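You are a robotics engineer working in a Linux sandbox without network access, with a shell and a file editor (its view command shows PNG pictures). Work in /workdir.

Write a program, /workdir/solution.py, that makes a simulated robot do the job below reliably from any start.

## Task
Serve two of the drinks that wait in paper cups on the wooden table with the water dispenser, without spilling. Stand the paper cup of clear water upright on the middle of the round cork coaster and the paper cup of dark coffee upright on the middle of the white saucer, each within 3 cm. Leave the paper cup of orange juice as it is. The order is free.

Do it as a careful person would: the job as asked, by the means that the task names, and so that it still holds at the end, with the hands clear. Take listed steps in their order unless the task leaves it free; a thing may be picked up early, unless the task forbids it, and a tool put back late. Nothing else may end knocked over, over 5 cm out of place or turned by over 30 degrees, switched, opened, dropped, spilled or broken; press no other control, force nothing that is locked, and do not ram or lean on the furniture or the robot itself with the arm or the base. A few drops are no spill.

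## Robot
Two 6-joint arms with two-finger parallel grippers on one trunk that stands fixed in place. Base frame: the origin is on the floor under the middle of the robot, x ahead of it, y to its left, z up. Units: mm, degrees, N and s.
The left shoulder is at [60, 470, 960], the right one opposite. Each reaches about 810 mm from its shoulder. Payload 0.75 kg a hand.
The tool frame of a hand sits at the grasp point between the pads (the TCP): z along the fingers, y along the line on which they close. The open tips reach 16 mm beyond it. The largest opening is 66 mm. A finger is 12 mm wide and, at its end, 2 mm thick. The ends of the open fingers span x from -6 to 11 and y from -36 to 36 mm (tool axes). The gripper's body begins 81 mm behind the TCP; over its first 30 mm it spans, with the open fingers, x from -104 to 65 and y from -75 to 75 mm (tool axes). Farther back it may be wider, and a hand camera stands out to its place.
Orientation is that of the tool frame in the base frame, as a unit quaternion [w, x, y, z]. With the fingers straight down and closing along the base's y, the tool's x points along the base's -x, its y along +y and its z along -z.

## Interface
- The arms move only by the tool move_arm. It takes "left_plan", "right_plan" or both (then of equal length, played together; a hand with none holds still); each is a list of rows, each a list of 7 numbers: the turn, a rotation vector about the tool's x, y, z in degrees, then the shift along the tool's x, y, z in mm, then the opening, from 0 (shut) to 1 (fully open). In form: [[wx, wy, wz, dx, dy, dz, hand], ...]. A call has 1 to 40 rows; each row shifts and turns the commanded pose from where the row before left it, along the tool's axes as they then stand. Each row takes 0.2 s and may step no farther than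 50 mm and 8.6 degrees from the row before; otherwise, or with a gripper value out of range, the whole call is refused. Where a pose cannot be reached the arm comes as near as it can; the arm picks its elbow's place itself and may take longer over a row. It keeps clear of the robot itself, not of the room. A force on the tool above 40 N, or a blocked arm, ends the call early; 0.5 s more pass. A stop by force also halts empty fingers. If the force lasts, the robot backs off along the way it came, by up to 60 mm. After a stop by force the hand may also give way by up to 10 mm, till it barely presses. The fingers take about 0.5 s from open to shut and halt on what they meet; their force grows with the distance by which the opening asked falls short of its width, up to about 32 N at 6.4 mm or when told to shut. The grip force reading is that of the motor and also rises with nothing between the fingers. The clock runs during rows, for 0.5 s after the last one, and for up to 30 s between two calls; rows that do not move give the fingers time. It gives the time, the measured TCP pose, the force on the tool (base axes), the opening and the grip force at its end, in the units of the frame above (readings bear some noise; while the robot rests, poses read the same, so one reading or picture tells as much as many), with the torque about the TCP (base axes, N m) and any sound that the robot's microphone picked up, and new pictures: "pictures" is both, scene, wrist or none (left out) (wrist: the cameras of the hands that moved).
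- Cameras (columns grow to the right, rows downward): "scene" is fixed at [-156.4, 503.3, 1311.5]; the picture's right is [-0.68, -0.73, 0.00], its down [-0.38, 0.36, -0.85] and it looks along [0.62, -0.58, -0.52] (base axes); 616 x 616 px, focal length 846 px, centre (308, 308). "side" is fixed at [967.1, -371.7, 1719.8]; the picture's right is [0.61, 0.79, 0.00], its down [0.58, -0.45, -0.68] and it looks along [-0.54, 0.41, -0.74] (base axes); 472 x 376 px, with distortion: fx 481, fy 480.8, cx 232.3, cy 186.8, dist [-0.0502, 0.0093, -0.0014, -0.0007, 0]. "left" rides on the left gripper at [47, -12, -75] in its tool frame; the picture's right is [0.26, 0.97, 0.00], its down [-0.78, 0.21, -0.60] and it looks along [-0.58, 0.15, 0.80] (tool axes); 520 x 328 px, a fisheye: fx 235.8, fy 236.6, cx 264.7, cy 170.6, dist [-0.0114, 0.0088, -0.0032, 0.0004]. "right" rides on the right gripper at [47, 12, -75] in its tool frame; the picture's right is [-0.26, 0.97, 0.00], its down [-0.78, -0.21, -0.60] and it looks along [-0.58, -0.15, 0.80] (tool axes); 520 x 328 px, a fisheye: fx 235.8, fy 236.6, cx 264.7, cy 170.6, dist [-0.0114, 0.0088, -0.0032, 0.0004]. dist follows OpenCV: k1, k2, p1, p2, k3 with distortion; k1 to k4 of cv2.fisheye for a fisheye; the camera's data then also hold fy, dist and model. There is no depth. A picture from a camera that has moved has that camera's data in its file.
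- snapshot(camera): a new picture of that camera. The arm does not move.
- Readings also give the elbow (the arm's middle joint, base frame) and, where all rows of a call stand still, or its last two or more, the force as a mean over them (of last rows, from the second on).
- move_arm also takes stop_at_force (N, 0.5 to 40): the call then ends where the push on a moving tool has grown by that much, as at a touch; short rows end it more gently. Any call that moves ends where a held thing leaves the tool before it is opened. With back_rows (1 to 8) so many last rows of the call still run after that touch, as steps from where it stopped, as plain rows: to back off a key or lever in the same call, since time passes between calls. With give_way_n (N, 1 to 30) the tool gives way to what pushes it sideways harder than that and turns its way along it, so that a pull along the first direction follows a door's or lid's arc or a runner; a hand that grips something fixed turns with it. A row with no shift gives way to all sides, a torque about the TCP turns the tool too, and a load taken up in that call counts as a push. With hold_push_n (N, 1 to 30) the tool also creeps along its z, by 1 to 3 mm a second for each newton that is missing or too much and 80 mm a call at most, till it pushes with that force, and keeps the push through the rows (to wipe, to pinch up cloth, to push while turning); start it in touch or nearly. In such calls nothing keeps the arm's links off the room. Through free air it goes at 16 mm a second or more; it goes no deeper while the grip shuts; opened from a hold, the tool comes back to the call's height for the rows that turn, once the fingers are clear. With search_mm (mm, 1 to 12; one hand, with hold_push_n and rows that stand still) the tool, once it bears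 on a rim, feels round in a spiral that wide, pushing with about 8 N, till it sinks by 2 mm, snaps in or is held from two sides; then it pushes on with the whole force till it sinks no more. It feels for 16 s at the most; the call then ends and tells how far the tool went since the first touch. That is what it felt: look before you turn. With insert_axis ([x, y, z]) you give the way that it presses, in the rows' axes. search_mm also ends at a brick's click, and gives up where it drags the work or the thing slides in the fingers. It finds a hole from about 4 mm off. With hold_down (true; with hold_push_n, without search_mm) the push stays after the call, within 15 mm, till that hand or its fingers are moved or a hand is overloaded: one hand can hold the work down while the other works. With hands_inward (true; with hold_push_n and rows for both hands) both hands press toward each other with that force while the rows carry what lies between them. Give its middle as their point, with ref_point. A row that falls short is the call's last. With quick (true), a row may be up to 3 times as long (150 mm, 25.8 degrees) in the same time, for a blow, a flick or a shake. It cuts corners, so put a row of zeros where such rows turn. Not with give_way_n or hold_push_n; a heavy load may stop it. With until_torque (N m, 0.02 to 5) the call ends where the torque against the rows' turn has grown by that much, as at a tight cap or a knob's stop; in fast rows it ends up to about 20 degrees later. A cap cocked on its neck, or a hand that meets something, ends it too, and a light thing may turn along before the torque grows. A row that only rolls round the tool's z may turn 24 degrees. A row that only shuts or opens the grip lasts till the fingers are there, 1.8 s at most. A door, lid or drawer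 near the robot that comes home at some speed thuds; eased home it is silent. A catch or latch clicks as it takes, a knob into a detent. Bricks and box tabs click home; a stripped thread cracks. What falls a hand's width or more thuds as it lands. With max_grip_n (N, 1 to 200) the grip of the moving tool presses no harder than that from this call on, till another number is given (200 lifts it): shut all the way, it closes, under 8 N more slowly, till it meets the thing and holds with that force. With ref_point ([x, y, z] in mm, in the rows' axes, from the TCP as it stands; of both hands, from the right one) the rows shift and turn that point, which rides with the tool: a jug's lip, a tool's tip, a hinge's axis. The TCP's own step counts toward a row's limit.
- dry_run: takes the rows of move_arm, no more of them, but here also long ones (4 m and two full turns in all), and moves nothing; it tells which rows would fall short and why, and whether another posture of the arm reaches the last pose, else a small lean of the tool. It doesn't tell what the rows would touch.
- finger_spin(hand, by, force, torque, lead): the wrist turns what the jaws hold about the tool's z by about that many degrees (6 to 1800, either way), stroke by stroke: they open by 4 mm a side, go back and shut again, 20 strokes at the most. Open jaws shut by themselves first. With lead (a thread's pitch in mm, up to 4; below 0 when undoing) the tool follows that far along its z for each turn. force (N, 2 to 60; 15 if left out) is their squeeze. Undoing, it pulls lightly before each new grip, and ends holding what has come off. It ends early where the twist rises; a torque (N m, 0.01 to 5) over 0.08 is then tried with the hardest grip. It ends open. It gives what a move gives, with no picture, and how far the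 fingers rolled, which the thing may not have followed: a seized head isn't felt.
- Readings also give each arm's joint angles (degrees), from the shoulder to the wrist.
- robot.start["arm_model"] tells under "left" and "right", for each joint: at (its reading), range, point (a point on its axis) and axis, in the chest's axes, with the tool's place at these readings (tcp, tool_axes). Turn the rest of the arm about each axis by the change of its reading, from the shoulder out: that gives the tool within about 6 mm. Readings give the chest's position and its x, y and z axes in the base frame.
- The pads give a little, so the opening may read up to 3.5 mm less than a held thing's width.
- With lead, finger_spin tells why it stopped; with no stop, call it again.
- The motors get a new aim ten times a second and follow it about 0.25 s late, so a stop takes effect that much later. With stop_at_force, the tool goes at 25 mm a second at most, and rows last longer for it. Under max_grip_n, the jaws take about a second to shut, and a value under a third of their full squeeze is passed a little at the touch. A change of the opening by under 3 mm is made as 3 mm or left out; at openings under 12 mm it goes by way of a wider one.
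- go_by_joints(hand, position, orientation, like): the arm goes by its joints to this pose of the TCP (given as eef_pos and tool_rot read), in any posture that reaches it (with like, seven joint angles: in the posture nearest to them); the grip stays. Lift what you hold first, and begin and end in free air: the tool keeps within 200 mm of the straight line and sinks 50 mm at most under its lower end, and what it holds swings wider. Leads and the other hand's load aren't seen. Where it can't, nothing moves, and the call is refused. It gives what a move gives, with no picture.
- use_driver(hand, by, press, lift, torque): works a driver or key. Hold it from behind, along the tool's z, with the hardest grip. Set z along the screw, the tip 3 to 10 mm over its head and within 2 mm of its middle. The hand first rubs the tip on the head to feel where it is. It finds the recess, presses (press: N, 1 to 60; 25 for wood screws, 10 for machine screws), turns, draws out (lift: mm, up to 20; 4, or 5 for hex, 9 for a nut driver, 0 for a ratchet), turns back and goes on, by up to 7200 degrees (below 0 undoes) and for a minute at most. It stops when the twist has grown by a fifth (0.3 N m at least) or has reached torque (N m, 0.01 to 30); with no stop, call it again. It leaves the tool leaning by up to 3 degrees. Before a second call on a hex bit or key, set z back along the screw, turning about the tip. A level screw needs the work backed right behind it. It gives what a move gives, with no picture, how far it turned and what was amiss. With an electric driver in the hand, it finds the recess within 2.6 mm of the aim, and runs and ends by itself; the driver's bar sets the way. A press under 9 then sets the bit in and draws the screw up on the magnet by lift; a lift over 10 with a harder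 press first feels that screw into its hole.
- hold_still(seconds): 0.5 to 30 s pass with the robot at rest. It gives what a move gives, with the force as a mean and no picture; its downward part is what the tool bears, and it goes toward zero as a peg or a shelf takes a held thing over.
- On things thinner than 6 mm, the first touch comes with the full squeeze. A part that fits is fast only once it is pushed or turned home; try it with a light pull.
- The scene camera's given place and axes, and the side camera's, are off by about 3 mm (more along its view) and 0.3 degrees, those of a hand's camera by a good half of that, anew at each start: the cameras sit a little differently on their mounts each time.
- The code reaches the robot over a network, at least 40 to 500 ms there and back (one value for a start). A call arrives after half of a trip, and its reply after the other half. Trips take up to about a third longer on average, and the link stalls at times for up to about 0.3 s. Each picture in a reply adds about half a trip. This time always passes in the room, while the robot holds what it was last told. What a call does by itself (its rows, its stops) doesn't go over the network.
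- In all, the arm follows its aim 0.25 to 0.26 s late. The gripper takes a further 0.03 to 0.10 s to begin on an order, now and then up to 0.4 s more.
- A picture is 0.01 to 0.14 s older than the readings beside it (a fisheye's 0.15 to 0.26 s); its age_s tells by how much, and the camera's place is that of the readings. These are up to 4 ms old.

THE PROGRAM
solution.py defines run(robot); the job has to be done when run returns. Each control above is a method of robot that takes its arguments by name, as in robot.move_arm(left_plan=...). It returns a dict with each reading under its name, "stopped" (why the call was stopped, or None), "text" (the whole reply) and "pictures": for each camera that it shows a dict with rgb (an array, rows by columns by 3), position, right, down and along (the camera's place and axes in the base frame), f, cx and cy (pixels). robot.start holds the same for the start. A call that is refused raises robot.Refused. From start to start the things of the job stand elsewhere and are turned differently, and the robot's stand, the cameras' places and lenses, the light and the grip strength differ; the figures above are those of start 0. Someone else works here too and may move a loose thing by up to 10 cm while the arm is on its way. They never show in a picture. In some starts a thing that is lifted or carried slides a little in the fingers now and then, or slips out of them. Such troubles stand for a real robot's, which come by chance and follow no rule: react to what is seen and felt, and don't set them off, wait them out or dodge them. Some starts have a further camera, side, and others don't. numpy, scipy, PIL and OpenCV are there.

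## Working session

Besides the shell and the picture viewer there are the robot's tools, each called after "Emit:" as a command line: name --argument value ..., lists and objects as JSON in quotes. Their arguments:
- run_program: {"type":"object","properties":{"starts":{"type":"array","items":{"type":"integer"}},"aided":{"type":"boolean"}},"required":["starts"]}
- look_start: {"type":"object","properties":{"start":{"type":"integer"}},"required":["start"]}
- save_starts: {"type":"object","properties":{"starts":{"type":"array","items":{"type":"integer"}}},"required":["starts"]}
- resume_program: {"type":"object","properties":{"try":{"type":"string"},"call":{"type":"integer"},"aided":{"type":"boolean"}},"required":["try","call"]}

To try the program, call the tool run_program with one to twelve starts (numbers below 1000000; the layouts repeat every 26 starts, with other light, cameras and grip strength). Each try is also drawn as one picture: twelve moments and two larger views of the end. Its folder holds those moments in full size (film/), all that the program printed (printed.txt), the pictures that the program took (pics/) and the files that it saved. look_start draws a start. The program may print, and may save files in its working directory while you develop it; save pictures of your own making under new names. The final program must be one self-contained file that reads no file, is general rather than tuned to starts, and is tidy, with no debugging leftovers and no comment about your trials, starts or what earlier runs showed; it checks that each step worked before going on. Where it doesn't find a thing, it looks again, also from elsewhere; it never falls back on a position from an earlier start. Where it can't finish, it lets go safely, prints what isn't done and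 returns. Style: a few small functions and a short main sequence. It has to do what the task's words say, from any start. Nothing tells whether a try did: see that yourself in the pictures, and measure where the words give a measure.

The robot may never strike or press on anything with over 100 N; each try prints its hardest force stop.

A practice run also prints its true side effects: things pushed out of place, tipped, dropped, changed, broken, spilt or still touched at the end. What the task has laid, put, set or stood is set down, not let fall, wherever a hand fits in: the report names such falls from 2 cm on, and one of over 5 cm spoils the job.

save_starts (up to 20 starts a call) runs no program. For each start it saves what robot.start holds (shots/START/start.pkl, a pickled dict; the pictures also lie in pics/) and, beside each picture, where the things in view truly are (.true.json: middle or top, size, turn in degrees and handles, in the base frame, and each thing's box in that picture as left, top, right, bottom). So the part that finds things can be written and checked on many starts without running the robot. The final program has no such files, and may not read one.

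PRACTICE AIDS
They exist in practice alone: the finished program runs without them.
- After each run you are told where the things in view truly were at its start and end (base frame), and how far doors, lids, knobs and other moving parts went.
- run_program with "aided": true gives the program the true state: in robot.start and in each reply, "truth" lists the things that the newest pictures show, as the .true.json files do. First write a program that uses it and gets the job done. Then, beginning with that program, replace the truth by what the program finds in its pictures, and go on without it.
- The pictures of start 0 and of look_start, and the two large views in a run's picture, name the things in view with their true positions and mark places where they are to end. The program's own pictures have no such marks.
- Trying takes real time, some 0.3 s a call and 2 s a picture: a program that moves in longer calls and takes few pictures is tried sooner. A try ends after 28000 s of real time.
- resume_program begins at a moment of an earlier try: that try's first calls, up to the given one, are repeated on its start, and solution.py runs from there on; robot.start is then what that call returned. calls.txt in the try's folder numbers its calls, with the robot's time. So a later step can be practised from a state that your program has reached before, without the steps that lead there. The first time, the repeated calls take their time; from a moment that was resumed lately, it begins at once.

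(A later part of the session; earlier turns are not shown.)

View /workdir/runs/034_start266/film.png

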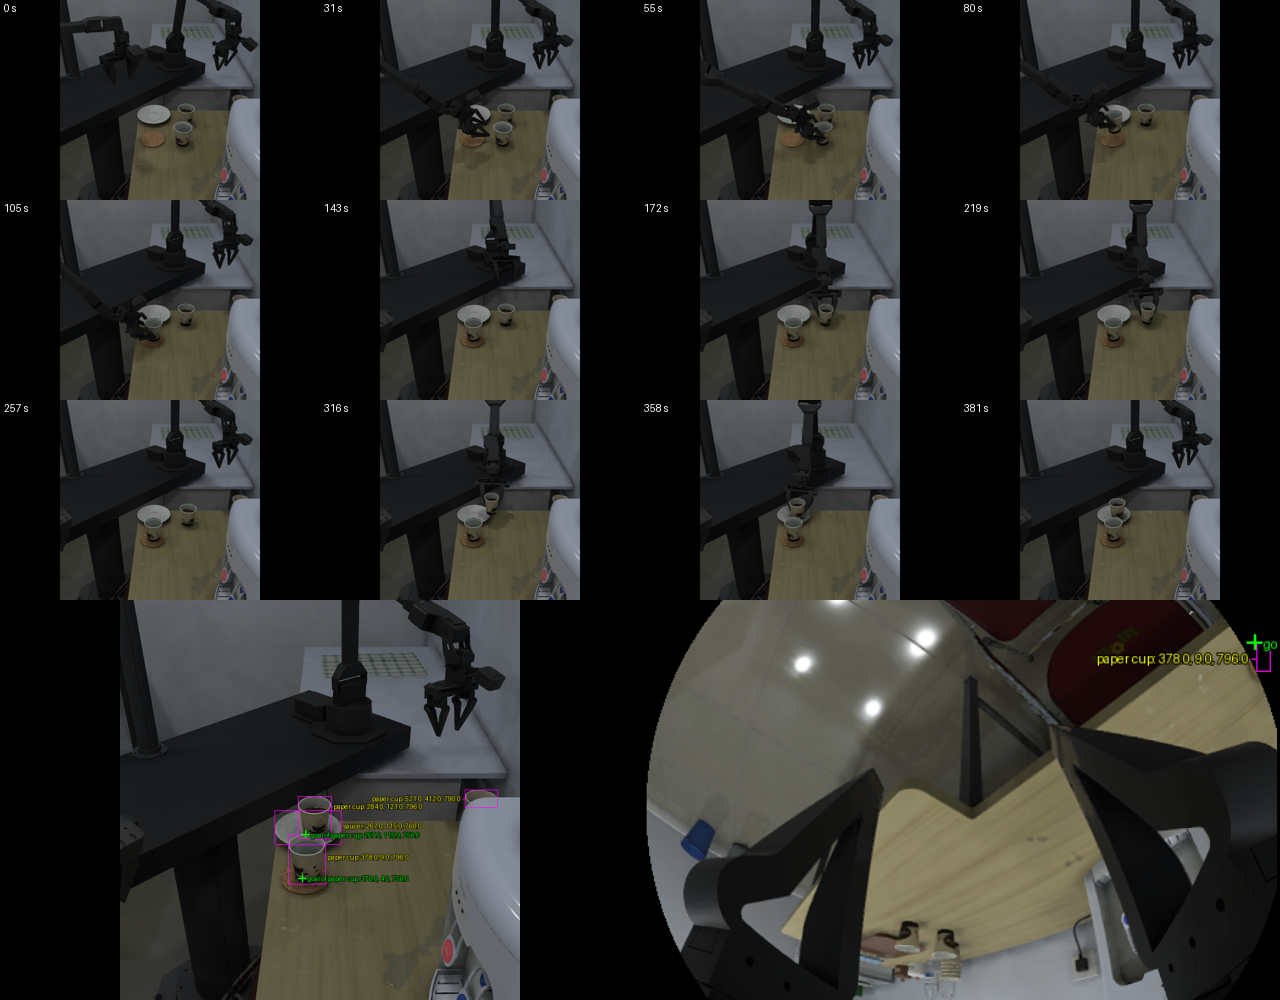

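Emit:
run_program --starts '[272,273,274,275,276,277,278,279,280,281,282,283]' --aided false

```text
start 272: the program ran to its end; ended at 338 s after 238 calls; force stops 0; side effects: none; picture: runs/035_start272/film.png
truly, at the start (base frame, mm): paper cup middle [614.0, 61.0, 790.0], turned -17.0 degrees; coaster top [579.0, -100.0, 756.0], turned 144.0 degrees; paper cup middle [537.0, 221.0, 790.0], turned 152.0 degrees; saucer top [440.0, 113.0, 756.0], turned 54.0 degrees; coaster middle [579.0, -100.0, 753.0], turned 144.0 degrees; saucer middle [440.0, 113.0, 760.0], turned 54.0 degrees; paper cup middle [653.0, 399.0, 790.0], turned -45.0 degrees; hot tap lever middle [833.0, -65.0, 913.0], turned to -0.0 degrees (shut 0.0, open 13.0)
truly, at the end (base frame, mm): paper cup middle [579.0, -100.0, 796.0], turned -33.0 degrees; paper cup middle [437.0, 114.0, 796.0], turned 136.0 degrees; saucer top [440.0, 113.0, 756.0], turned 54.0 degrees; paper cup middle [653.0, 399.0, 790.0], turned -45.0 degrees; saucer middle [440.0, 113.0, 760.0], turned 54.0 degrees; coaster middle [578.0, -100.0, 753.0], turned 144.0 degrees
truly, parts that move: hot tap lever turns from 0 (shut) to 13 (open) degrees: -0 at the start, -0 to -0 on the way, -0 at the end; cold tap lever turns from 0 (shut) to 13 (open) degrees: -0 at the start, -0 to -0 on the way, -0 at the end
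The coffee is on the saucer.
The water is on the coaster.

start 273: the program ran to its end; ended at 326 s after 249 calls; force stops 0; side effects: none; picture: runs/035_start273/film.png
truly, at the start (base frame, mm): paper cup middle [584.0, 72.0, 790.0], turned -53.0 degrees; coaster top [565.0, -80.0, 756.0], turned -38.0 degrees; paper cup middle [538.0, 230.0, 790.0], turned 57.0 degrees; saucer top [355.0, 142.0, 756.0], turned -61.0 degrees; saucer middle [355.0, 142.0, 760.0], turned -61.0 degrees; paper cup middle [621.0, 438.0, 790.0], turned -45.0 degrees; coaster middle [565.0, -80.0, 753.0], turned -38.0 degrees
truly, at the end (base frame, mm): paper cup middle [566.0, -79.0, 796.0], turned -64.0 degrees; coaster top [565.0, -79.0, 756.0], turned -38.0 degrees; paper cup middle [362.0, 142.0, 796.0], turned 35.0 degrees; saucer top [355.0, 141.0, 756.0], turned -61.0 degrees; paper cup middle [621.0, 438.0, 790.0], turned -45.0 degrees; saucer middle [355.0, 142.0, 760.0], turned -61.0 degrees; coaster middle [565.0, -79.0, 753.0], turned -38.0 degrees
truly, parts that move: hot tap lever turns from 0 (shut) to 13 (open) degrees: -0 at the start, -0 to -0 on the way, -0 at the end; cold tap lever turns from 0 (shut) to 13 (open) degrees: -0 at the start, -0 to -0 on the way, -0 at the end
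The coffee is on the saucer.
The water is on the coaster.

start 274: the program ran to its end; ended at 212 s after 153 calls; force stops 0; side effects: none; picture: runs/035_start274/film.png
truly, at the start (base frame, mm): paper cup middle [555.0, 32.0, 790.0], turned 145.0 degrees; coaster top [451.0, -78.0, 756.0], turned 25.0 degrees; paper cup middle [453.0, 192.0, 790.0], turned -171.0 degrees; saucer top [350.0, 62.0, 756.0], turned 145.0 degrees; coaster middle [451.0, -78.0, 753.0], turned 25.0 degrees; saucer middle [350.0, 62.0, 760.0], turned 145.0 degrees; paper cup middle [562.0, 371.0, 790.0], turned -45.0 degrees; hot tap lever middle [798.0, -100.0, 913.0], turned to -0.0 degrees (shut 0.0, open 13.0)
truly, at the end (base frame, mm): paper cup middle [458.0, -71.0, 796.0], turned 148.0 degrees; coaster top [451.0, -77.0, 756.0], turned 25.0 degrees; paper cup middle [349.0, 59.0, 796.0], turned 169.0 degrees; saucer top [350.0, 62.0, 756.0], turned 145.0 degrees; paper cup middle [562.0, 371.0, 790.0], turned -45.0 degrees; coaster middle [451.0, -77.0, 753.0], turned 25.0 degrees; saucer middle [350.0, 62.0, 760.0], turned 145.0 degrees
truly, parts that move: hot tap lever turns from 0 (shut) to 13 (open) degrees: -0 at the start, -0 to -0 on the way, -0 at the end; cold tap lever turns from 0 (shut) to 13 (open) degrees: -0 at the start, -0 to -0 on the way, -0 at the end
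The coffee is on the saucer.
The water is on the coaster.

start 275: the program ran to its end; ended at 347 s after 224 calls; force stops 0; side effects: none; picture: runs/035_start275/film.png
truly, at the start (base frame, mm): paper cup middle [593.0, 69.0, 790.0], turned 83.0 degrees; coaster top [488.0, -42.0, 756.0], turned 150.0 degrees; paper cup middle [481.0, 202.0, 790.0], turned 145.0 degrees; saucer top [381.0, 67.0, 756.0], turned 46.0 degrees; saucer middle [381.0, 67.0, 760.0], turned 46.0 degrees; coaster middle [488.0, -42.0, 753.0], turned 150.0 degrees; paper cup middle [619.0, 436.0, 790.0], turned -45.0 degrees
truly, at the end (base frame, mm): paper cup middle [490.0, -44.0, 796.0], turned 70.0 degrees; coaster top [488.0, -43.0, 756.0], turned 150.0 degrees; paper cup middle [379.0, 70.0, 796.0], turned 120.0 degrees; saucer top [381.0, 67.0, 756.0], turned 46.0 degrees; saucer middle [381.0, 67.0, 760.0], turned 46.0 degrees; coaster middle [488.0, -43.0, 753.0], turned 150.0 degrees
truly, parts that move: hot tap lever turns from 0 (shut) to 13 (open) degrees: -0 at the start, -0 to -0 on the way, -0 at the end; cold tap lever turns from 0 (shut) to 13 (open) degrees: -0 at the start, -0 to -0 on the way, -0 at the end
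The coffee is on the saucer.
The water is on the coaster.

start 276: the program ran to its end; ended at 289 s after 237 calls; force stops 0; side effects: none; picture: runs/035_start276/film.png
truly, at the start (base frame, mm): paper cup middle [619.0, 55.0, 790.0], turned 41.0 degrees; coaster top [583.0, -85.0, 756.0], turned 124.0 degrees; paper cup middle [525.0, 217.0, 790.0], turned -160.0 degrees; saucer top [321.0, 82.0, 756.0], turned 27.0 degrees; saucer middle [321.0, 82.0, 760.0], turned 27.0 degrees; coaster middle [583.0, -85.0, 753.0], turned 124.0 degrees; hot tap lever middle [763.0, -64.0, 913.0], turned to -0.0 degrees (shut 0.0, open 13.0); paper cup middle [622.0, 439.0, 790.0], turned -45.0 degrees; cold tap lever middle [829.0, -131.0, 913.0], turned to -0.0 degrees (shut 0.0, open 13.0)
truly, at the end (base frame, mm): paper cup middle [583.0, -85.0, 796.0], turned 30.0 degrees; coaster top [583.0, -84.0, 756.0], turned 124.0 degrees; paper cup middle [320.0, 81.0, 796.0], turned 173.0 degrees; saucer top [321.0, 82.0, 756.0], turned 27.0 degrees; paper cup middle [622.0, 439.0, 790.0], turned -45.0 degrees; saucer middle [321.0, 82.0, 760.0], turned 27.0 degrees; coaster middle [583.0, -84.0, 753.0], turned 124.0 degrees
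truly, parts that move: hot tap lever turns from 0 (shut) to 13 (open) degrees: -0 at the start, -0 to -0 on the way, -0 at the end; cold tap lever turns from 0 (shut) to 13 (open) degrees: -0 at the start, -0 to -0 on the way, -0 at the end
The coffee is on the saucer.
The water is on the coaster.

start 277: the program ran to its end; ended at 301 s after 230 calls; force stops 0; side effects: none; picture: runs/035_start277/film.png
truly, at the start (base frame, mm): paper cup middle [584.0, 57.0, 790.0], turned 10.0 degrees; coaster top [543.0, -100.0, 756.0], turned 120.0 degrees; paper cup middle [503.0, 196.0, 790.0], turned -172.0 degrees; saucer top [338.0, 115.0, 756.0], turned -45.0 degrees; saucer middle [338.0, 115.0, 760.0], turned -45.0 degrees; coaster middle [543.0, -100.0, 753.0], turned 120.0 degrees
truly, at the end (base frame, mm): paper cup middle [545.0, -96.0, 796.0], turned 2.0 degrees; coaster top [544.0, -99.0, 756.0], turned 120.0 degrees; paper cup middle [339.0, 112.0, 796.0], turned 169.0 degrees; saucer top [338.0, 115.0, 756.0], turned -45.0 degrees; paper cup middle [592.0, 412.0, 790.0], turned -45.0 degrees; saucer middle [338.0, 115.0, 760.0], turned -45.0 degrees; coaster middle [544.0, -99.0, 753.0], turned 120.0 degrees
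truly, parts that move: hot tap lever turns from 0 (shut) to 13 (open) degrees: -0 at the start, -0 to -0 on the way, -0 at the end; cold tap lever turns from 0 (shut) to 13 (open) degrees: -0 at the start, -0 to -0 on the way, -0 at the end
The coffee is on the saucer.
The water is on the coaster.

start 278: the program ran to its end; ended at 186 s after 155 calls; force stops 0; side effects: none; picture: runs/035_start278/film.png
truly, at the start (base frame, mm): paper cup middle [580.0, -8.0, 790.0], turned 114.0 degrees; coaster top [480.0, -125.0, 756.0], turned 90.0 degrees; paper cup middle [462.0, 141.0, 790.0], turned -12.0 degrees; saucer top [313.0, 69.0, 756.0], turned -45.0 degrees; saucer middle [313.0, 69.0, 760.0], turned -45.0 degrees; coaster middle [480.0, -125.0, 753.0], turned 90.0 degrees; paper cup middle [568.0, 366.0, 790.0], turned -45.0 degrees
truly, at the end (base frame, mm): paper cup middle [476.0, -124.0, 796.0], turned 114.0 degrees; coaster top [480.0, -125.0, 756.0], turned 90.0 degrees; paper cup middle [314.0, 70.0, 796.0], turned -30.0 degrees; saucer top [313.0, 69.0, 756.0], turned -45.0 degrees; paper cup middle [568.0, 366.0, 790.0], turned -45.0 degrees; coaster middle [480.0, -125.0, 753.0], turned 90.0 degrees; saucer middle [313.0, 69.0, 760.0], turned -45.0 degrees
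truly, parts that move: hot tap lever turns from 0 (shut) to 13 (open) degrees: -0 at the start, -0 to -0 on the way, -0 at the end; cold tap lever turns from 0 (shut) to 13 (open) degrees: -0 at the start, -0 to -0 on the way, -0 at the end
The coffee is on the saucer.
The water is on the coaster.

start 279: the program ran to its end; ended at 195 s after 161 calls; force stops 0; side effects: none; picture: runs/035_start279/film.png
truly, at the start (base frame, mm): paper cup middle [581.0, 113.0, 790.0], turned 72.0 degrees; coaster top [513.0, -21.0, 756.0], turned -68.0 degrees; paper cup middle [486.0, 265.0, 790.0], turned -107.0 degrees; saucer top [402.0, 129.0, 756.0], turned -46.0 degrees; saucer middle [402.0, 129.0, 760.0], turned -46.0 degrees; coaster middle [513.0, -21.0, 753.0], turned -68.0 degrees; paper cup middle [626.0, 443.0, 790.0], turned -45.0 degrees
truly, at the end (base frame, mm): paper cup middle [518.0, -20.0, 796.0], turned 59.0 degrees; coaster top [513.0, -21.0, 756.0], turned -68.0 degrees; paper cup middle [412.0, 125.0, 796.0], turned -124.0 degrees; saucer top [402.0, 129.0, 756.0], turned -46.0 degrees; paper cup middle [626.0, 443.0, 790.0], turned -45.0 degrees; saucer middle [402.0, 129.0, 760.0], turned -46.0 degrees
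truly, parts that move: hot tap lever turns from 0 (shut) to 13 (open) degrees: -0 at the start, -0 to -0 on the way, -0 at the end; cold tap lever turns from 0 (shut) to 13 (open) degrees: -0 at the start, -0 to -0 on the way, -0 at the end
The coffee is on the saucer.
The water is on the coaster.

start 280: the program ran to its end; ended at 262 s after 219 calls; force stops 0; side effects: none; picture: runs/035_start280/film.png
truly, at the start (base frame, mm): paper cup middle [541.0, 81.0, 790.0], turned -174.0 degrees; coaster top [565.0, -100.0, 756.0], turned -32.0 degrees; paper cup middle [500.0, 220.0, 790.0], turned 43.0 degrees; saucer top [324.0, 147.0, 756.0], turned 122.0 degrees; paper cup middle [593.0, 409.0, 790.0], turned -45.0 degrees; saucer middle [324.0, 147.0, 760.0], turned 122.0 degrees; coaster middle [565.0, -100.0, 753.0], turned -32.0 degrees
truly, at the end (base frame, mm): paper cup middle [568.0, -105.0, 796.0], turned 173.0 degrees; coaster top [565.0, -100.0, 756.0], turned -32.0 degrees; paper cup middle [324.0, 144.0, 796.0], turned 23.0 degrees; paper cup middle [593.0, 409.0, 790.0], turned -45.0 degrees; saucer middle [324.0, 147.0, 760.0], turned 122.0 degrees; coaster middle [565.0, -100.0, 753.0], turned -32.0 degrees
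truly, parts that move: hot tap lever turns from 0 (shut) to 13 (open) degrees: -0 at the start, -0 to -0 on the way, -0 at the end; cold tap lever turns from 0 (shut) to 13 (open) degrees: -0 at the start, -0 to -0 on the way, -0 at the end
The coffee is on the saucer.
The water is on the coaster.

start 281: the program ran to its end; ended at 208 s after 173 calls; force stops 0; side effects: none; picture: runs/035_start281/film.png
truly, at the start (base frame, mm): paper cup middle [605.0, -30.0, 790.0], turned 23.0 degrees; coaster top [440.0, -92.0, 756.0], turned -140.0 degrees; paper cup middle [504.0, 226.0, 790.0], turned -17.0 degrees; saucer top [339.0, 43.0, 756.0], turned -45.0 degrees; paper cup middle [593.0, 340.0, 790.0], turned -45.0 degrees; coaster middle [440.0, -92.0, 753.0], turned -140.0 degrees; saucer middle [339.0, 43.0, 760.0], turned -45.0 degrees
truly, at the end (base frame, mm): paper cup middle [447.0, -90.0, 796.0], turned 28.0 degrees; coaster top [440.0, -92.0, 756.0], turned -140.0 degrees; paper cup middle [332.0, 38.0, 796.0], turned -46.0 degrees; saucer top [339.0, 43.0, 756.0], turned -45.0 degrees; paper cup middle [593.0, 340.0, 790.0], turned -45.0 degrees; coaster middle [440.0, -92.0, 753.0], turned -140.0 degrees; saucer middle [339.0, 43.0, 760.0], turned -45.0 degrees
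truly, parts that move: hot tap lever turns from 0 (shut) to 13 (open) degrees: -0 at the start, -0 to -0 on the way, -0 at the end; cold tap lever turns from 0 (shut) to 13 (open) degrees: -0 at the start, -0 to -0 on the way, -0 at the end
The coffee is on the saucer.
The water is on the coaster.

start 282: the program ran to its end; ended at 210 s after 157 calls; force stops 0; side effects: none; picture: runs/035_start282/film.png
truly, at the start (base frame, mm): paper cup middle [596.0, 69.0, 790.0], turned 44.0 degrees; coaster top [491.0, -71.0, 756.0], turned -162.0 degrees; paper cup middle [537.0, 191.0, 790.0], turned -28.0 degrees; saucer top [349.0, 89.0, 756.0], turned 38.0 degrees; saucer middle [349.0, 89.0, 760.0], turned 38.0 degrees; coaster middle [491.0, -71.0, 753.0], turned -162.0 degrees; paper cup middle [653.0, 398.0, 790.0], turned -45.0 degrees
truly, at the end (base frame, mm): paper cup middle [492.0, -71.0, 796.0], turned 28.0 degrees; coaster top [491.0, -71.0, 756.0], turned -162.0 degrees; paper cup middle [346.0, 88.0, 796.0], turned -49.0 degrees; saucer top [349.0, 89.0, 756.0], turned 38.0 degrees; paper cup middle [653.0, 398.0, 790.0], turned -45.0 degrees; saucer middle [349.0, 89.0, 760.0], turned 38.0 degrees; coaster middle [491.0, -71.0, 753.0], turned -162.0 degrees
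truly, parts that move: hot tap lever turns from 0 (shut) to 13 (open) degrees: -0 at the start, -0 to -0 on the way, -0 at the end; cold tap lever turns from 0 (shut) to 13 (open) degrees: -0 at the start, -0 to -0 on the way, -0 at the end
The coffee is on the saucer.
The water is on the coaster.

start 283: the program ran to its end; ended at 193 s after 163 calls; force stops 0; side effects: none; picture: runs/035_start283/film.png
truly, at the start (base frame, mm): paper cup middle [612.0, 90.0, 790.0], turned 86.0 degrees; coaster top [519.0, -20.0, 756.0], turned -71.0 degrees; paper cup middle [489.0, 269.0, 790.0], turned -2.0 degrees; saucer top [381.0, 183.0, 756.0], turned 136.0 degrees; coaster middle [519.0, -20.0, 753.0], turned -71.0 degrees; saucer middle [381.0, 183.0, 760.0], turned 136.0 degrees; paper cup middle [650.0, 466.0, 790.0], turned -45.0 degrees
truly, at the end (base frame, mm): paper cup middle [521.0, -25.0, 796.0], turned 74.0 degrees; coaster top [519.0, -20.0, 756.0], turned -71.0 degrees; paper cup middle [379.0, 184.0, 796.0], turned -19.0 degrees; saucer top [381.0, 183.0, 756.0], turned 136.0 degrees; paper cup middle [650.0, 466.0, 790.0], turned -45.0 degrees; saucer middle [381.0, 183.0, 760.0], turned 136.0 degrees
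truly, parts that move: hot tap lever turns from 0 (shut) to 13 (open) degrees: -0 at the start, -0 to -0 on the way, -0 at the end; cold tap lever turns from 0 (shut) to 13 (open) degrees: -0 at the start, -0 to -0 on the way, -0 at the end
The coffee is on the saucer.
The water is on the coaster.
```

Emit:
run_program --starts '[284,285,100002,520006,31337,77777,123456,250001,404040,654321,808080,999983]' --aided false

```text
start 284: the program ran to its end; ended at 280 s after 175 calls; force stops 0; side effects: none; picture: runs/036_start284/film.png
truly, at the start (base frame, mm): paper cup middle [611.0, 45.0, 790.0], turned -12.0 degrees; coaster top [501.0, -74.0, 756.0], turned -111.0 degrees; paper cup middle [521.0, 247.0, 790.0], turned -39.0 degrees; saucer top [411.0, 97.0, 756.0], turned -84.0 degrees; coaster middle [501.0, -74.0, 753.0], turned -111.0 degrees; saucer middle [411.0, 97.0, 760.0], turned -84.0 degrees; paper cup middle [631.0, 447.0, 790.0], turned -45.0 degrees
truly, at the end (base frame, mm): paper cup middle [502.0, -88.0, 796.0], turned -34.0 degrees; coaster top [502.0, -77.0, 756.0], turned -112.0 degrees; paper cup middle [415.0, 93.0, 796.0], turned -60.0 degrees; saucer top [411.0, 97.0, 756.0], turned -84.0 degrees; paper cup middle [631.0, 447.0, 790.0], turned -45.0 degrees; saucer middle [411.0, 97.0, 760.0], turned -84.0 degrees; coaster middle [502.0, -77.0, 753.0], turned -112.0 degrees
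truly, parts that move: hot tap lever turns from 0 (shut) to 13 (open) degrees: -0 at the start, -0 to -0 on the way, -0 at the end; cold tap lever turns from 0 (shut) to 13 (open) degrees: -0 at the start, -0 to -0 on the way, -0 at the end
The coffee is on the saucer.
The water is on the coaster.

start 285: the program ran to its end; ended at 190 s after 162 calls; force stops 0; side effects: none; picture: runs/036_start285/film.png
truly, at the start (base frame, mm): paper cup middle [600.0, -27.0, 790.0], turned 173.0 degrees; coaster top [491.0, -143.0, 756.0], turned -144.0 degrees; paper cup middle [452.0, 171.0, 790.0], turned -118.0 degrees; saucer top [303.0, 79.0, 756.0], turned -45.0 degrees; saucer middle [303.0, 79.0, 760.0], turned -45.0 degrees; coaster middle [491.0, -143.0, 753.0], turned -144.0 degrees; paper cup middle [557.0, 376.0, 790.0], turned -45.0 degrees
truly, at the end (base frame, mm): paper cup middle [496.0, -138.0, 796.0], turned 166.0 degrees; coaster top [491.0, -142.0, 756.0], turned -144.0 degrees; paper cup middle [305.0, 80.0, 796.0], turned -136.0 degrees; saucer top [303.0, 79.0, 756.0], turned -45.0 degrees; paper cup middle [557.0, 376.0, 790.0], turned -45.0 degrees; coaster middle [491.0, -142.0, 753.0], turned -144.0 degrees; saucer middle [303.0, 79.0, 760.0], turned -45.0 degrees
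truly, parts that move: hot tap lever turns from 0 (shut) to 13 (open) degrees: -0 at the start, -0 to -0 on the way, -0 at the end; cold tap lever turns from 0 (shut) to 13 (open) degrees: -0 at the start, -0 to -0 on the way, -0 at the end
The coffee is on the saucer.
The water is on the coaster.

start 100002: the program ran to its end; ended at 1495 s after 1104 calls; force stops 0; side effects: spilled 22 ml or g; something was spilt; picture: runs/036_start100002/film.png
truly, at the start (base frame, mm): paper cup middle [475.0, 75.0, 790.0], turned -3.0 degrees; coaster top [376.0, 4.0, 756.0], turned 51.0 degrees; paper cup middle [398.0, 183.0, 790.0], turned 86.0 degrees; saucer top [267.0, 115.0, 756.0], turned -45.0 degrees; coaster middle [376.0, 4.0, 753.0], turned 51.0 degrees; saucer middle [267.0, 115.0, 760.0], turned -45.0 degrees; paper cup middle [521.0, 412.0, 790.0], turned -45.0 degrees; hot tap lever middle [763.0, -65.0, 913.0], turned to -0.0 degrees (shut 0.0, open 13.0)
truly, at the end (base frame, mm): paper cup middle [377.0, 7.0, 796.0], turned -9.0 degrees; coaster top [377.0, 4.0, 756.0], turned 51.0 degrees; paper cup middle [417.0, 187.0, 790.0], turned 86.0 degrees; saucer top [267.0, 115.0, 756.0], turned -45.0 degrees; paper cup middle [521.0, 412.0, 790.0], turned -45.0 degrees; saucer middle [267.0, 115.0, 760.0], turned -45.0 degrees
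truly, parts that move: hot tap lever turns from 0 (shut) to 13 (open) degrees: -0 at the start, -0 to -0 on the way, -0 at the end; cold tap lever turns from 0 (shut) to 13 (open) degrees: -0 at the start, -0 to -0 on the way, -0 at the end
Moving the water: the cup meets something on its way down.
Moving the coffee: the hand can't get down there.
Moving the coffee: the hand can't get down there.
Moving the coffee: the hand can't get down there.
Moving the coffee: the hand can't get down there.
Moving the coffee: the hand can't get down there.
Moving the coffee: the hand can't get down there.
Moving the coffee: the hand can't get down there.
Moving the coffee: the hand can't get down there.
Moving the coffee: the hand can't get down there.
Moving the coffee: the hand can't get down there.
Not done: the coffee is not on the saucer.
The water is on the coaster.

start 520006: the program ran to its end; ended at 575 s after 437 calls; force stops 0; side effects: none; picture: runs/036_start520006/film.png
truly, at the start (base frame, mm): paper cup middle [475.0, 75.0, 790.0], turned -3.0 degrees; coaster top [376.0, 4.0, 756.0], turned 51.0 degrees; paper cup middle [398.0, 183.0, 790.0], turned 86.0 degrees; saucer top [267.0, 115.0, 756.0], turned -45.0 degrees; coaster middle [376.0, 4.0, 753.0], turned 51.0 degrees; paper cup middle [521.0, 412.0, 790.0], turned -45.0 degrees; saucer middle [267.0, 115.0, 760.0], turned -45.0 degrees; hot tap lever middle [763.0, -65.0, 913.0], turned to -0.0 degrees (shut 0.0, open 13.0)
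truly, at the end (base frame, mm): paper cup middle [375.0, 6.0, 796.0], turned -1.0 degrees; coaster top [376.0, 5.0, 756.0], turned 51.0 degrees; paper cup middle [272.0, 119.0, 796.0], turned 65.0 degrees; saucer top [267.0, 115.0, 756.0], turned -45.0 degrees; paper cup middle [521.0, 412.0, 790.0], turned -45.0 degrees; saucer middle [267.0, 115.0, 760.0], turned -45.0 degrees
truly, parts that move: hot tap lever turns from 0 (shut) to 13 (open) degrees: -0 at the start, -0 to -0 on the way, -0 at the end; cold tap lever turns from 0 (shut) to 13 (open) degrees: -0 at the start, -0 to -0 on the way, -0 at the end
Moving the coffee: the hand can't get down there.
Moving the coffee: the hand can't get down there.
Moving the coffee: the hand can't get down there.
The coffee is on the saucer.
The water is on the coaster.

start 31337: the program ran to its end; ended at 232 s after 170 calls; force stops 0; side effects: none; picture: runs/036_start31337/film.png
truly, at the start (base frame, mm): paper cup middle [577.0, -62.0, 790.0], turned 147.0 degrees; coaster top [466.0, -127.0, 756.0], turned -45.0 degrees; paper cup middle [477.0, 171.0, 790.0], turned 72.0 degrees; saucer top [387.0, 33.0, 756.0], turned -32.0 degrees; saucer middle [387.0, 33.0, 760.0], turned -32.0 degrees; coaster middle [466.0, -127.0, 753.0], turned -45.0 degrees; paper cup middle [600.0, 333.0, 790.0], turned -45.0 degrees
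truly, at the end (base frame, mm): paper cup middle [464.0, -126.0, 796.0], turned 143.0 degrees; coaster top [465.0, -127.0, 756.0], turned -45.0 degrees; paper cup middle [386.0, 31.0, 796.0], turned 54.0 degrees; saucer top [387.0, 33.0, 756.0], turned -32.0 degrees; paper cup middle [600.0, 333.0, 790.0], turned -45.0 degrees; coaster middle [465.0, -127.0, 753.0], turned -45.0 degrees; saucer middle [387.0, 33.0, 760.0], turned -32.0 degrees
truly, parts that move: hot tap lever turns from 0 (shut) to 13 (open) degrees: -0 at the start, -0 to -0 on the way, -0 at the end; cold tap lever turns from 0 (shut) to 13 (open) degrees: -0 at the start, -0 to -0 on the way, -0 at the end
The coffee is on the saucer.
The water is on the coaster.

start 77777: the program ran to its end; ended at 345 s after 228 calls; force stops 0; side effects: none; picture: runs/036_start77777/film.png
truly, at the start (base frame, mm): paper cup middle [617.0, 95.0, 790.0], turned -143.0 degrees; coaster top [597.0, -66.0, 756.0], turned -41.0 degrees; paper cup middle [520.0, 274.0, 790.0], turned 159.0 degrees; saucer top [376.0, 157.0, 756.0], turned -64.0 degrees; saucer middle [376.0, 157.0, 760.0], turned -64.0 degrees; coaster middle [597.0, -66.0, 753.0], turned -41.0 degrees; paper cup middle [661.0, 477.0, 790.0], turned -45.0 degrees; hot tap lever middle [798.0, -29.0, 913.0], turned to -0.0 degrees (shut 0.0, open 13.0)
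truly, at the end (base frame, mm): paper cup middle [597.0, -66.0, 796.0], turned -159.0 degrees; paper cup middle [379.0, 159.0, 796.0], turned 140.0 degrees; paper cup middle [661.0, 477.0, 790.0], turned -45.0 degrees; saucer middle [376.0, 157.0, 760.0], turned -64.0 degrees; coaster middle [597.0, -66.0, 753.0], turned -41.0 degrees
truly, parts that move: hot tap lever turns from 0 (shut) to 13 (open) degrees: -0 at the start, -0 to -0 on the way, -0 at the end; cold tap lever turns from 0 (shut) to 13 (open) degrees: -0 at the start, -0 to -0 on the way, -0 at the end
The coffee is on the saucer.
The water is on the coaster.

start 123456: the program ran to its end; ended at 255 s after 158 calls; force stops 0; side effects: none; picture: runs/036_start123456/film.png
truly, at the start (base frame, mm): paper cup middle [550.0, 40.0, 790.0], turned 174.0 degrees; coaster top [472.0, -64.0, 756.0], turned -160.0 degrees; paper cup middle [462.0, 180.0, 790.0], turned 118.0 degrees; saucer top [338.0, 95.0, 756.0], turned 145.0 degrees; saucer middle [338.0, 95.0, 760.0], turned 145.0 degrees; coaster middle [472.0, -64.0, 753.0], turned -160.0 degrees; paper cup middle [591.0, 342.0, 790.0], turned -45.0 degrees; hot tap lever middle [763.0, -64.0, 913.0], turned to -0.0 degrees (shut 0.0, open 13.0)
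truly, at the end (base frame, mm): paper cup middle [475.0, -60.0, 796.0], turned 172.0 degrees; coaster top [472.0, -64.0, 756.0], turned -160.0 degrees; paper cup middle [343.0, 93.0, 796.0], turned 101.0 degrees; saucer top [338.0, 95.0, 756.0], turned 145.0 degrees; paper cup middle [591.0, 342.0, 790.0], turned -45.0 degrees; saucer middle [338.0, 95.0, 760.0], turned 145.0 degrees; coaster middle [472.0, -64.0, 753.0], turned -160.0 degrees
truly, parts that move: hot tap lever turns from 0 (shut) to 13 (open) degrees: -0 at the start, -0 to -0 on the way, -0 at the end; cold tap lever turns from 0 (shut) to 13 (open) degrees: -0 at the start, -0 to -0 on the way, -0 at the end
The coffee is on the saucer.
The water is on the coaster.

start 250001: the program ran to its end; ended at 327 s after 241 calls; force stops 0; side effects: none; picture: runs/036_start250001/film.png
truly, at the start (base frame, mm): paper cup middle [617.0, 95.0, 790.0], turned -143.0 degrees; coaster top [597.0, -66.0, 756.0], turned -41.0 degrees; paper cup middle [520.0, 274.0, 790.0], turned 159.0 degrees; saucer top [376.0, 157.0, 756.0], turned -64.0 degrees; saucer middle [376.0, 157.0, 760.0], turned -64.0 degrees; coaster middle [597.0, -66.0, 753.0], turned -41.0 degrees
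truly, at the end (base frame, mm): paper cup middle [597.0, -64.0, 796.0], turned -158.0 degrees; coaster top [597.0, -66.0, 756.0], turned -41.0 degrees; paper cup middle [374.0, 147.0, 796.0], turned 136.0 degrees; saucer top [376.0, 157.0, 756.0], turned -64.0 degrees; paper cup middle [661.0, 477.0, 790.0], turned -45.0 degrees; saucer middle [376.0, 157.0, 760.0], turned -64.0 degrees; coaster middle [597.0, -66.0, 753.0], turned -41.0 degrees
truly, parts that move: hot tap lever turns from 0 (shut) to 13 (open) degrees: -0 at the start, -0 to -0 on the way, -0 at the end; cold tap lever turns from 0 (shut) to 13 (open) degrees: -0 at the start, -0 to -0 on the way, -0 at the end
The coffee is on the saucer.
The water is on the coaster.

start 404040: the program ran to its end; ended at 209 s after 156 calls; force stops 0; side effects: none; picture: runs/036_start404040/film.png
truly, at the start (base frame, mm): paper cup middle [543.0, 78.0, 790.0], turned -113.0 degrees; coaster top [471.0, -14.0, 756.0], turned 127.0 degrees; paper cup middle [440.0, 212.0, 790.0], turned 52.0 degrees; saucer top [302.0, 151.0, 756.0], turned -45.0 degrees; paper cup middle [556.0, 448.0, 790.0], turned -45.0 degrees; coaster middle [471.0, -14.0, 753.0], turned 127.0 degrees; saucer middle [302.0, 151.0, 760.0], turned -45.0 degrees
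truly, at the end (base frame, mm): paper cup middle [475.0, -16.0, 796.0], turned -124.0 degrees; coaster top [471.0, -14.0, 756.0], turned 127.0 degrees; paper cup middle [300.0, 151.0, 796.0], turned 30.0 degrees; saucer top [302.0, 151.0, 756.0], turned -45.0 degrees; paper cup middle [556.0, 448.0, 790.0], turned -45.0 degrees; saucer middle [302.0, 151.0, 760.0], turned -45.0 degrees
truly, parts that move: hot tap lever turns from 0 (shut) to 13 (open) degrees: -0 at the start, -0 to -0 on the way, -0 at the end; cold tap lever turns from 0 (shut) to 13 (open) degrees: -0 at the start, -0 to -0 on the way, -0 at the end
The coffee is on the saucer.
The water is on the coaster.

start 654321: the program ran to its end; ended at 190 s after 160 calls; force stops 0; side effects: none; picture: runs/036_start654321/film.png
truly, at the start (base frame, mm): paper cup middle [601.0, 51.0, 790.0], turned -66.0 degrees; coaster top [493.0, -52.0, 756.0], turned -136.0 degrees; paper cup middle [533.0, 180.0, 790.0], turned 159.0 degrees; saucer top [348.0, 105.0, 756.0], turned -45.0 degrees; paper cup middle [602.0, 402.0, 790.0], turned -45.0 degrees; coaster middle [493.0, -52.0, 753.0], turned -136.0 degrees; saucer middle [348.0, 105.0, 760.0], turned -45.0 degrees
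truly, at the end (base frame, mm): paper cup middle [494.0, -53.0, 796.0], turned -79.0 degrees; coaster top [493.0, -52.0, 756.0], turned -136.0 degrees; paper cup middle [346.0, 103.0, 796.0], turned 136.0 degrees; saucer top [348.0, 105.0, 756.0], turned -45.0 degrees; paper cup middle [602.0, 402.0, 790.0], turned -45.0 degrees; saucer middle [348.0, 105.0, 760.0], turned -45.0 degrees; coaster middle [493.0, -52.0, 753.0], turned -136.0 degrees
truly, parts that move: hot tap lever turns from 0 (shut) to 13 (open) degrees: -0 at the start, -0 to -0 on the way, -0 at the end; cold tap lever turns from 0 (shut) to 13 (open) degrees: -0 at the start, -0 to -0 on the way, -0 at the end
The coffee is on the saucer.
The water is on the coaster.

start 808080: the program ran to its end; ended at 197 s after 151 calls; force stops 0; side effects: none; picture: runs/036_start808080/film.png
truly, at the start (base frame, mm): paper cup middle [543.0, 78.0, 790.0], turned -113.0 degrees; coaster top [471.0, -14.0, 756.0], turned 127.0 degrees; paper cup middle [441.0, 211.0, 790.0], turned 52.0 degrees; saucer top [302.0, 151.0, 756.0], turned -45.0 degrees; saucer middle [302.0, 151.0, 760.0], turned -45.0 degrees; coaster middle [471.0, -14.0, 753.0], turned 127.0 degrees; paper cup middle [556.0, 448.0, 790.0], turned -45.0 degrees
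truly, at the end (base frame, mm): paper cup middle [477.0, -11.0, 796.0], turned -124.0 degrees; coaster top [471.0, -14.0, 756.0], turned 127.0 degrees; paper cup middle [300.0, 149.0, 796.0], turned 31.0 degrees; saucer top [302.0, 151.0, 756.0], turned -45.0 degrees; paper cup middle [556.0, 448.0, 790.0], turned -45.0 degrees; saucer middle [302.0, 151.0, 760.0], turned -45.0 degrees
truly, parts that move: hot tap lever turns from 0 (shut) to 13 (open) degrees: -0 at the start, -0 to -0 on the way, -0 at the end; cold tap lever turns from 0 (shut) to 13 (open) degrees: -0 at the start, -0 to -0 on the way, -0 at the end
The coffee is on the saucer.
The water is on the coaster.

start 999983: the program ran to its end; ended at 200 s after 165 calls; force stops 0; side effects: none; picture: runs/036_start999983/film.png
truly, at the start (base frame, mm): paper cup middle [612.0, 90.0, 790.0], turned 86.0 degrees; coaster top [519.0, -20.0, 756.0], turned -71.0 degrees; paper cup middle [489.0, 269.0, 790.0], turned -2.0 degrees; saucer top [381.0, 183.0, 756.0], turned 136.0 degrees; saucer middle [381.0, 183.0, 760.0], turned 136.0 degrees; coaster middle [519.0, -20.0, 753.0], turned -71.0 degrees; paper cup middle [650.0, 466.0, 790.0], turned -45.0 degrees
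truly, at the end (base frame, mm): paper cup middle [523.0, -26.0, 796.0], turned 76.0 degrees; coaster top [520.0, -20.0, 756.0], turned -71.0 degrees; paper cup middle [380.0, 179.0, 796.0], turned -18.0 degrees; saucer top [381.0, 183.0, 756.0], turned 136.0 degrees; paper cup middle [650.0, 466.0, 790.0], turned -45.0 degrees; saucer middle [381.0, 183.0, 760.0], turned 136.0 degrees
truly, parts that move: hot tap lever turns from 0 (shut) to 13 (open) degrees: -0 at the start, -0 to -0 on the way, -0 at the end; cold tap lever turns from 0 (shut) to 13 (open) degrees: -0 at the start, -0 to -0 on the way, -0 at the end
The coffee is on the saucer.
The water is on the coaster.
```

View /workdir/runs/036_start100002/film.png

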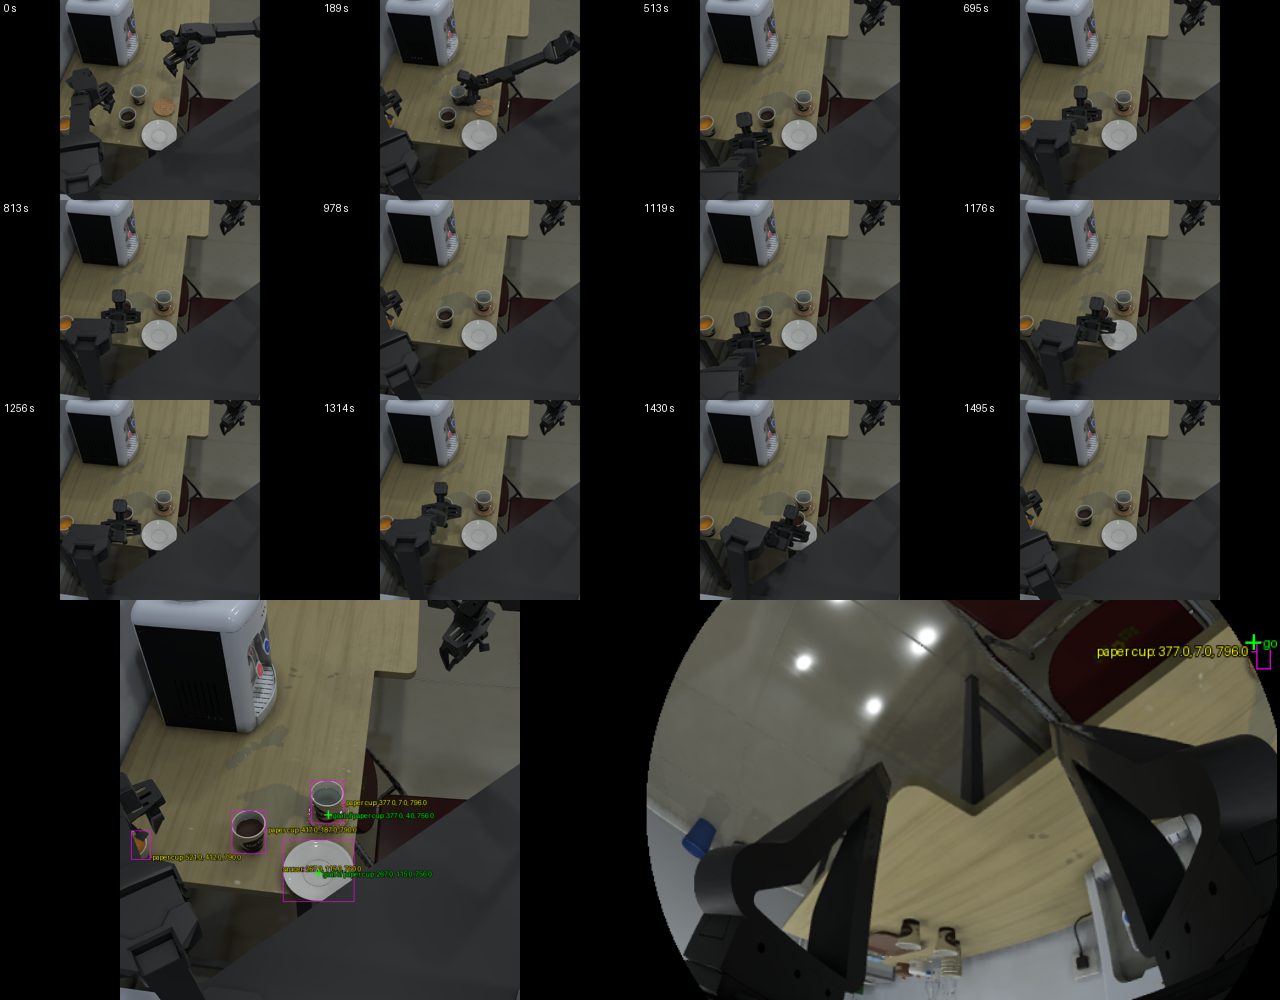

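```bash
cd /workdir; ls dev; cat dev/stub.py; cat dev/build.py; head -150 runs/036_start100002/calls.txt | cut -c1-220; ls runs/036_start100002/pics | head -100 | tr '\n' ' '
```

```text
__pycache__
build.py
common.py
devlog.py
digest.py
exp.py
exp2.py
exp3.py
find.pkl
fit0.py
p1_vision.py
p2_world.py
p3_plan.py
p4_act.py
p4_low.py
p4_old.py
stub.py
stub_moved.py
t_disc.py
t_exit.py
t_find.py
t_force.py
t_juice.py
t_moved.py
t_pic.py
t_plan.py
t_rel.py
t_rep.py
t_sign.py
t_slip.py
t_slip2.py
t_slip3.py
t_slip4.py
t_slip5.py
t_slip6.py
t_touch.py
import sys; sys.path.append('/workdir/dev')
import p4_act, devlog
def run(robot):
    spy = devlog.Spy(robot)
    try: p4_act.run(spy)
    finally: spy.save()
import re
out=''
for f in ('p1_vision','p2_world','p3_plan','p4_act'):
    L=[l for l in open('/workdir/dev/'+f+'.py').read().split('\n') if not l.rstrip().endswith('# DEV')]
    out+='\n'.join(L).strip('\n')+'\n\n\n'
out=out.rstrip('\n')+'\n'
open('/workdir/solution.py','w').write(out)
1 1.2 s go_by_joints
2 3.1 s go_by_joints
3 3.3 s snapshot
4 4.2 s snapshot
5 13.0 s move_arm
6 15.8 s move_arm
7 16.0 s snapshot
8 16.7 s snapshot
9 17.6 s snapshot
10 20.7 s move_arm
11 21.0 s snapshot
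12 23.5 s move_arm
13 23.6 s snapshot
14 24.7 s snapshot
15 25.7 s snapshot
16 28.0 s move_arm
17 28.2 s snapshot
18 29.8 s move_arm
19 31.5 s move_arm
20 31.7 s snapshot
21 33.8 s move_arm
22 34.0 s snapshot
23 36.3 s move_arm
24 38.6 s move_arm
25 40.1 s move_arm
26 40.3 s snapshot
27 45.5 s move_arm
28 47.4 s move_arm
29 47.6 s snapshot
30 50.1 s move_arm
31 50.4 s snapshot
32 52.1 s move_arm
33 52.2 s snapshot
34 54.5 s move_arm
35 54.6 s snapshot
36 57.9 s move_arm
37 58.1 s snapshot
38 58.5 s snapshot
39 59.4 s snapshot
40 64.1 s move_arm
41 64.3 s snapshot
42 64.7 s snapshot
43 65.7 s snapshot
44 66.6 s snapshot
45 67.0 s snapshot
46 67.8 s snapshot
47 69.0 s dry_run
48 70.3 s move_arm
49 70.5 s snapshot
50 77.4 s move_arm
51 77.6 s snapshot
52 80.0 s move_arm
53 80.2 s snapshot
54 84.3 s move_arm
55 84.5 s snapshot
56 84.9 s snapshot
57 85.8 s snapshot
58 88.1 s move_arm
59 88.2 s snapshot
60 90.2 s move_arm
61 90.3 s snapshot
62 92.1 s move_arm
63 92.2 s snapshot
64 93.7 s move_arm
65 93.9 s snapshot
66 97.5 s move_arm
67 97.6 s snapshot
68 98.0 s snapshot
69 99.0 s snapshot
70 100.0 s dry_run
71 101.5 s move_arm
72 101.7 s snapshot
73 104.4 s move_arm
74 104.6 s snapshot
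75 106.5 s move_arm
76 106.7 s snapshot
77 108.3 s move_arm
78 108.5 s snapshot
79 110.0 s move_arm
80 111.3 s move_arm
81 112.6 s move_arm
82 113.9 s move_arm
83 119.4 s move_arm
84 119.6 s dry_run
85 119.7 s snapshot
86 121.4 s move_arm
87 122.7 s move_arm
88 124.0 s move_arm
89 125.5 s move_arm
90 125.7 s snapshot
91 127.3 s move_arm
92 128.6 s move_arm
93 130.3 s move_arm
94 130.5 s snapshot
95 132.1 s move_arm
96 133.4 s move_arm
97 134.7 s move_arm
98 136.4 s move_arm
99 136.5 s snapshot
100 138.7 s move_arm
101 138.9 s snapshot
102 141.0 s move_arm
103 144.3 s move_arm
104 145.8 s move_arm
105 147.8 s go_by_joints
106 148.0 s snapshot
107 149.1 s snapshot
108 157.6 s move_arm
109 160.4 s move_arm
110 160.5 s snapshot
111 161.5 s snapshot
112 162.6 s snapshot
113 165.6 s move_arm
114 165.8 s snapshot
115 168.3 s move_arm
116 168.5 s snapshot
117 169.5 s snapshot
118 170.2 s snapshot
119 172.5 s move_arm
120 172.8 s snapshot
121 174.4 s move_arm
122 176.1 s move_arm
123 176.3 s snapshot
124 178.4 s move_arm
125 178.6 s snapshot
126 180.8 s move_arm
127 183.1 s move_arm
128 184.6 s move_arm
129 184.8 s snapshot
130 186.7 s move_arm
131 188.6 s move_arm
132 190.1 s move_arm
133 191.8 s move_arm
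134 193.7 s move_arm
135 195.1 s move_arm
136 196.4 s move_arm
137 196.6 s snapshot
138 198.2 s move_arm
139 199.5 s move_arm
140 200.8 s move_arm
141 202.3 s move_arm
142 202.4 s snapshot
143 207.5 s move_arm
144 209.4 s move_arm
145 209.5 s snapshot
146 212.1 s move_arm
147 212.3 s snapshot
148 214.2 s move_arm
149 214.4 s snapshot
150 218.3 s move_arm
000_left.json 000_left.png 000_right.json 000_right.png 000_scene.json 000_scene.png 000_side.json 000_side.png 003_scene.json 003_scene.png 004_side.json 004_side.png 008_scene.json 008_scene.png 009_side.json 009_side.png 010_right.json 010_right.png 012_right.json 012_right.png 015_scene.json 015_scene.png 016_side.json 016_side.png 017_right.json 017_right.png 019_right.json 019_right.png 023_right.json 023_right.png 025_right.json 025_right.png 030_right.json 030_right.png 034_right.json 034_right.png 036_right.json 036_right.png 039_right.json 039_right.png 041_right.json 041_right.png 044_right.json 044_right.png 045_scene.json 045_scene.png 046_side.json 046_side.png 049_right.json 049_right.png 050_scene.json 050_scene.png 051_side.json 051_side.png 052_right.json 052_right.png 053_scene.json 053_scene.png 054_side.json 054_side.png 057_right.json 057_right.png 060_right.json 060_right.png 062_right.json 062_right.png 065_right.json 065_right.png 066_scene.json 066_scene.png 067_side.json 067_side.png 069_right.json 069_right.png 072_right.json 072_right.png 074_right.json 074_right.png 076_right.json 076_right.png 079_right.json 079_right.png 080_scene.json 080_scene.png 081_side.json 081_side.png 084_right.json 084_right.png 087_right.json 087_right.png 089_right.json 089_right.png 091_right.json 091_right.png 1000_scene.json 1000_scene.png 1001_side.json 1001_side.png 1003_left.json 1003_left.png 
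```

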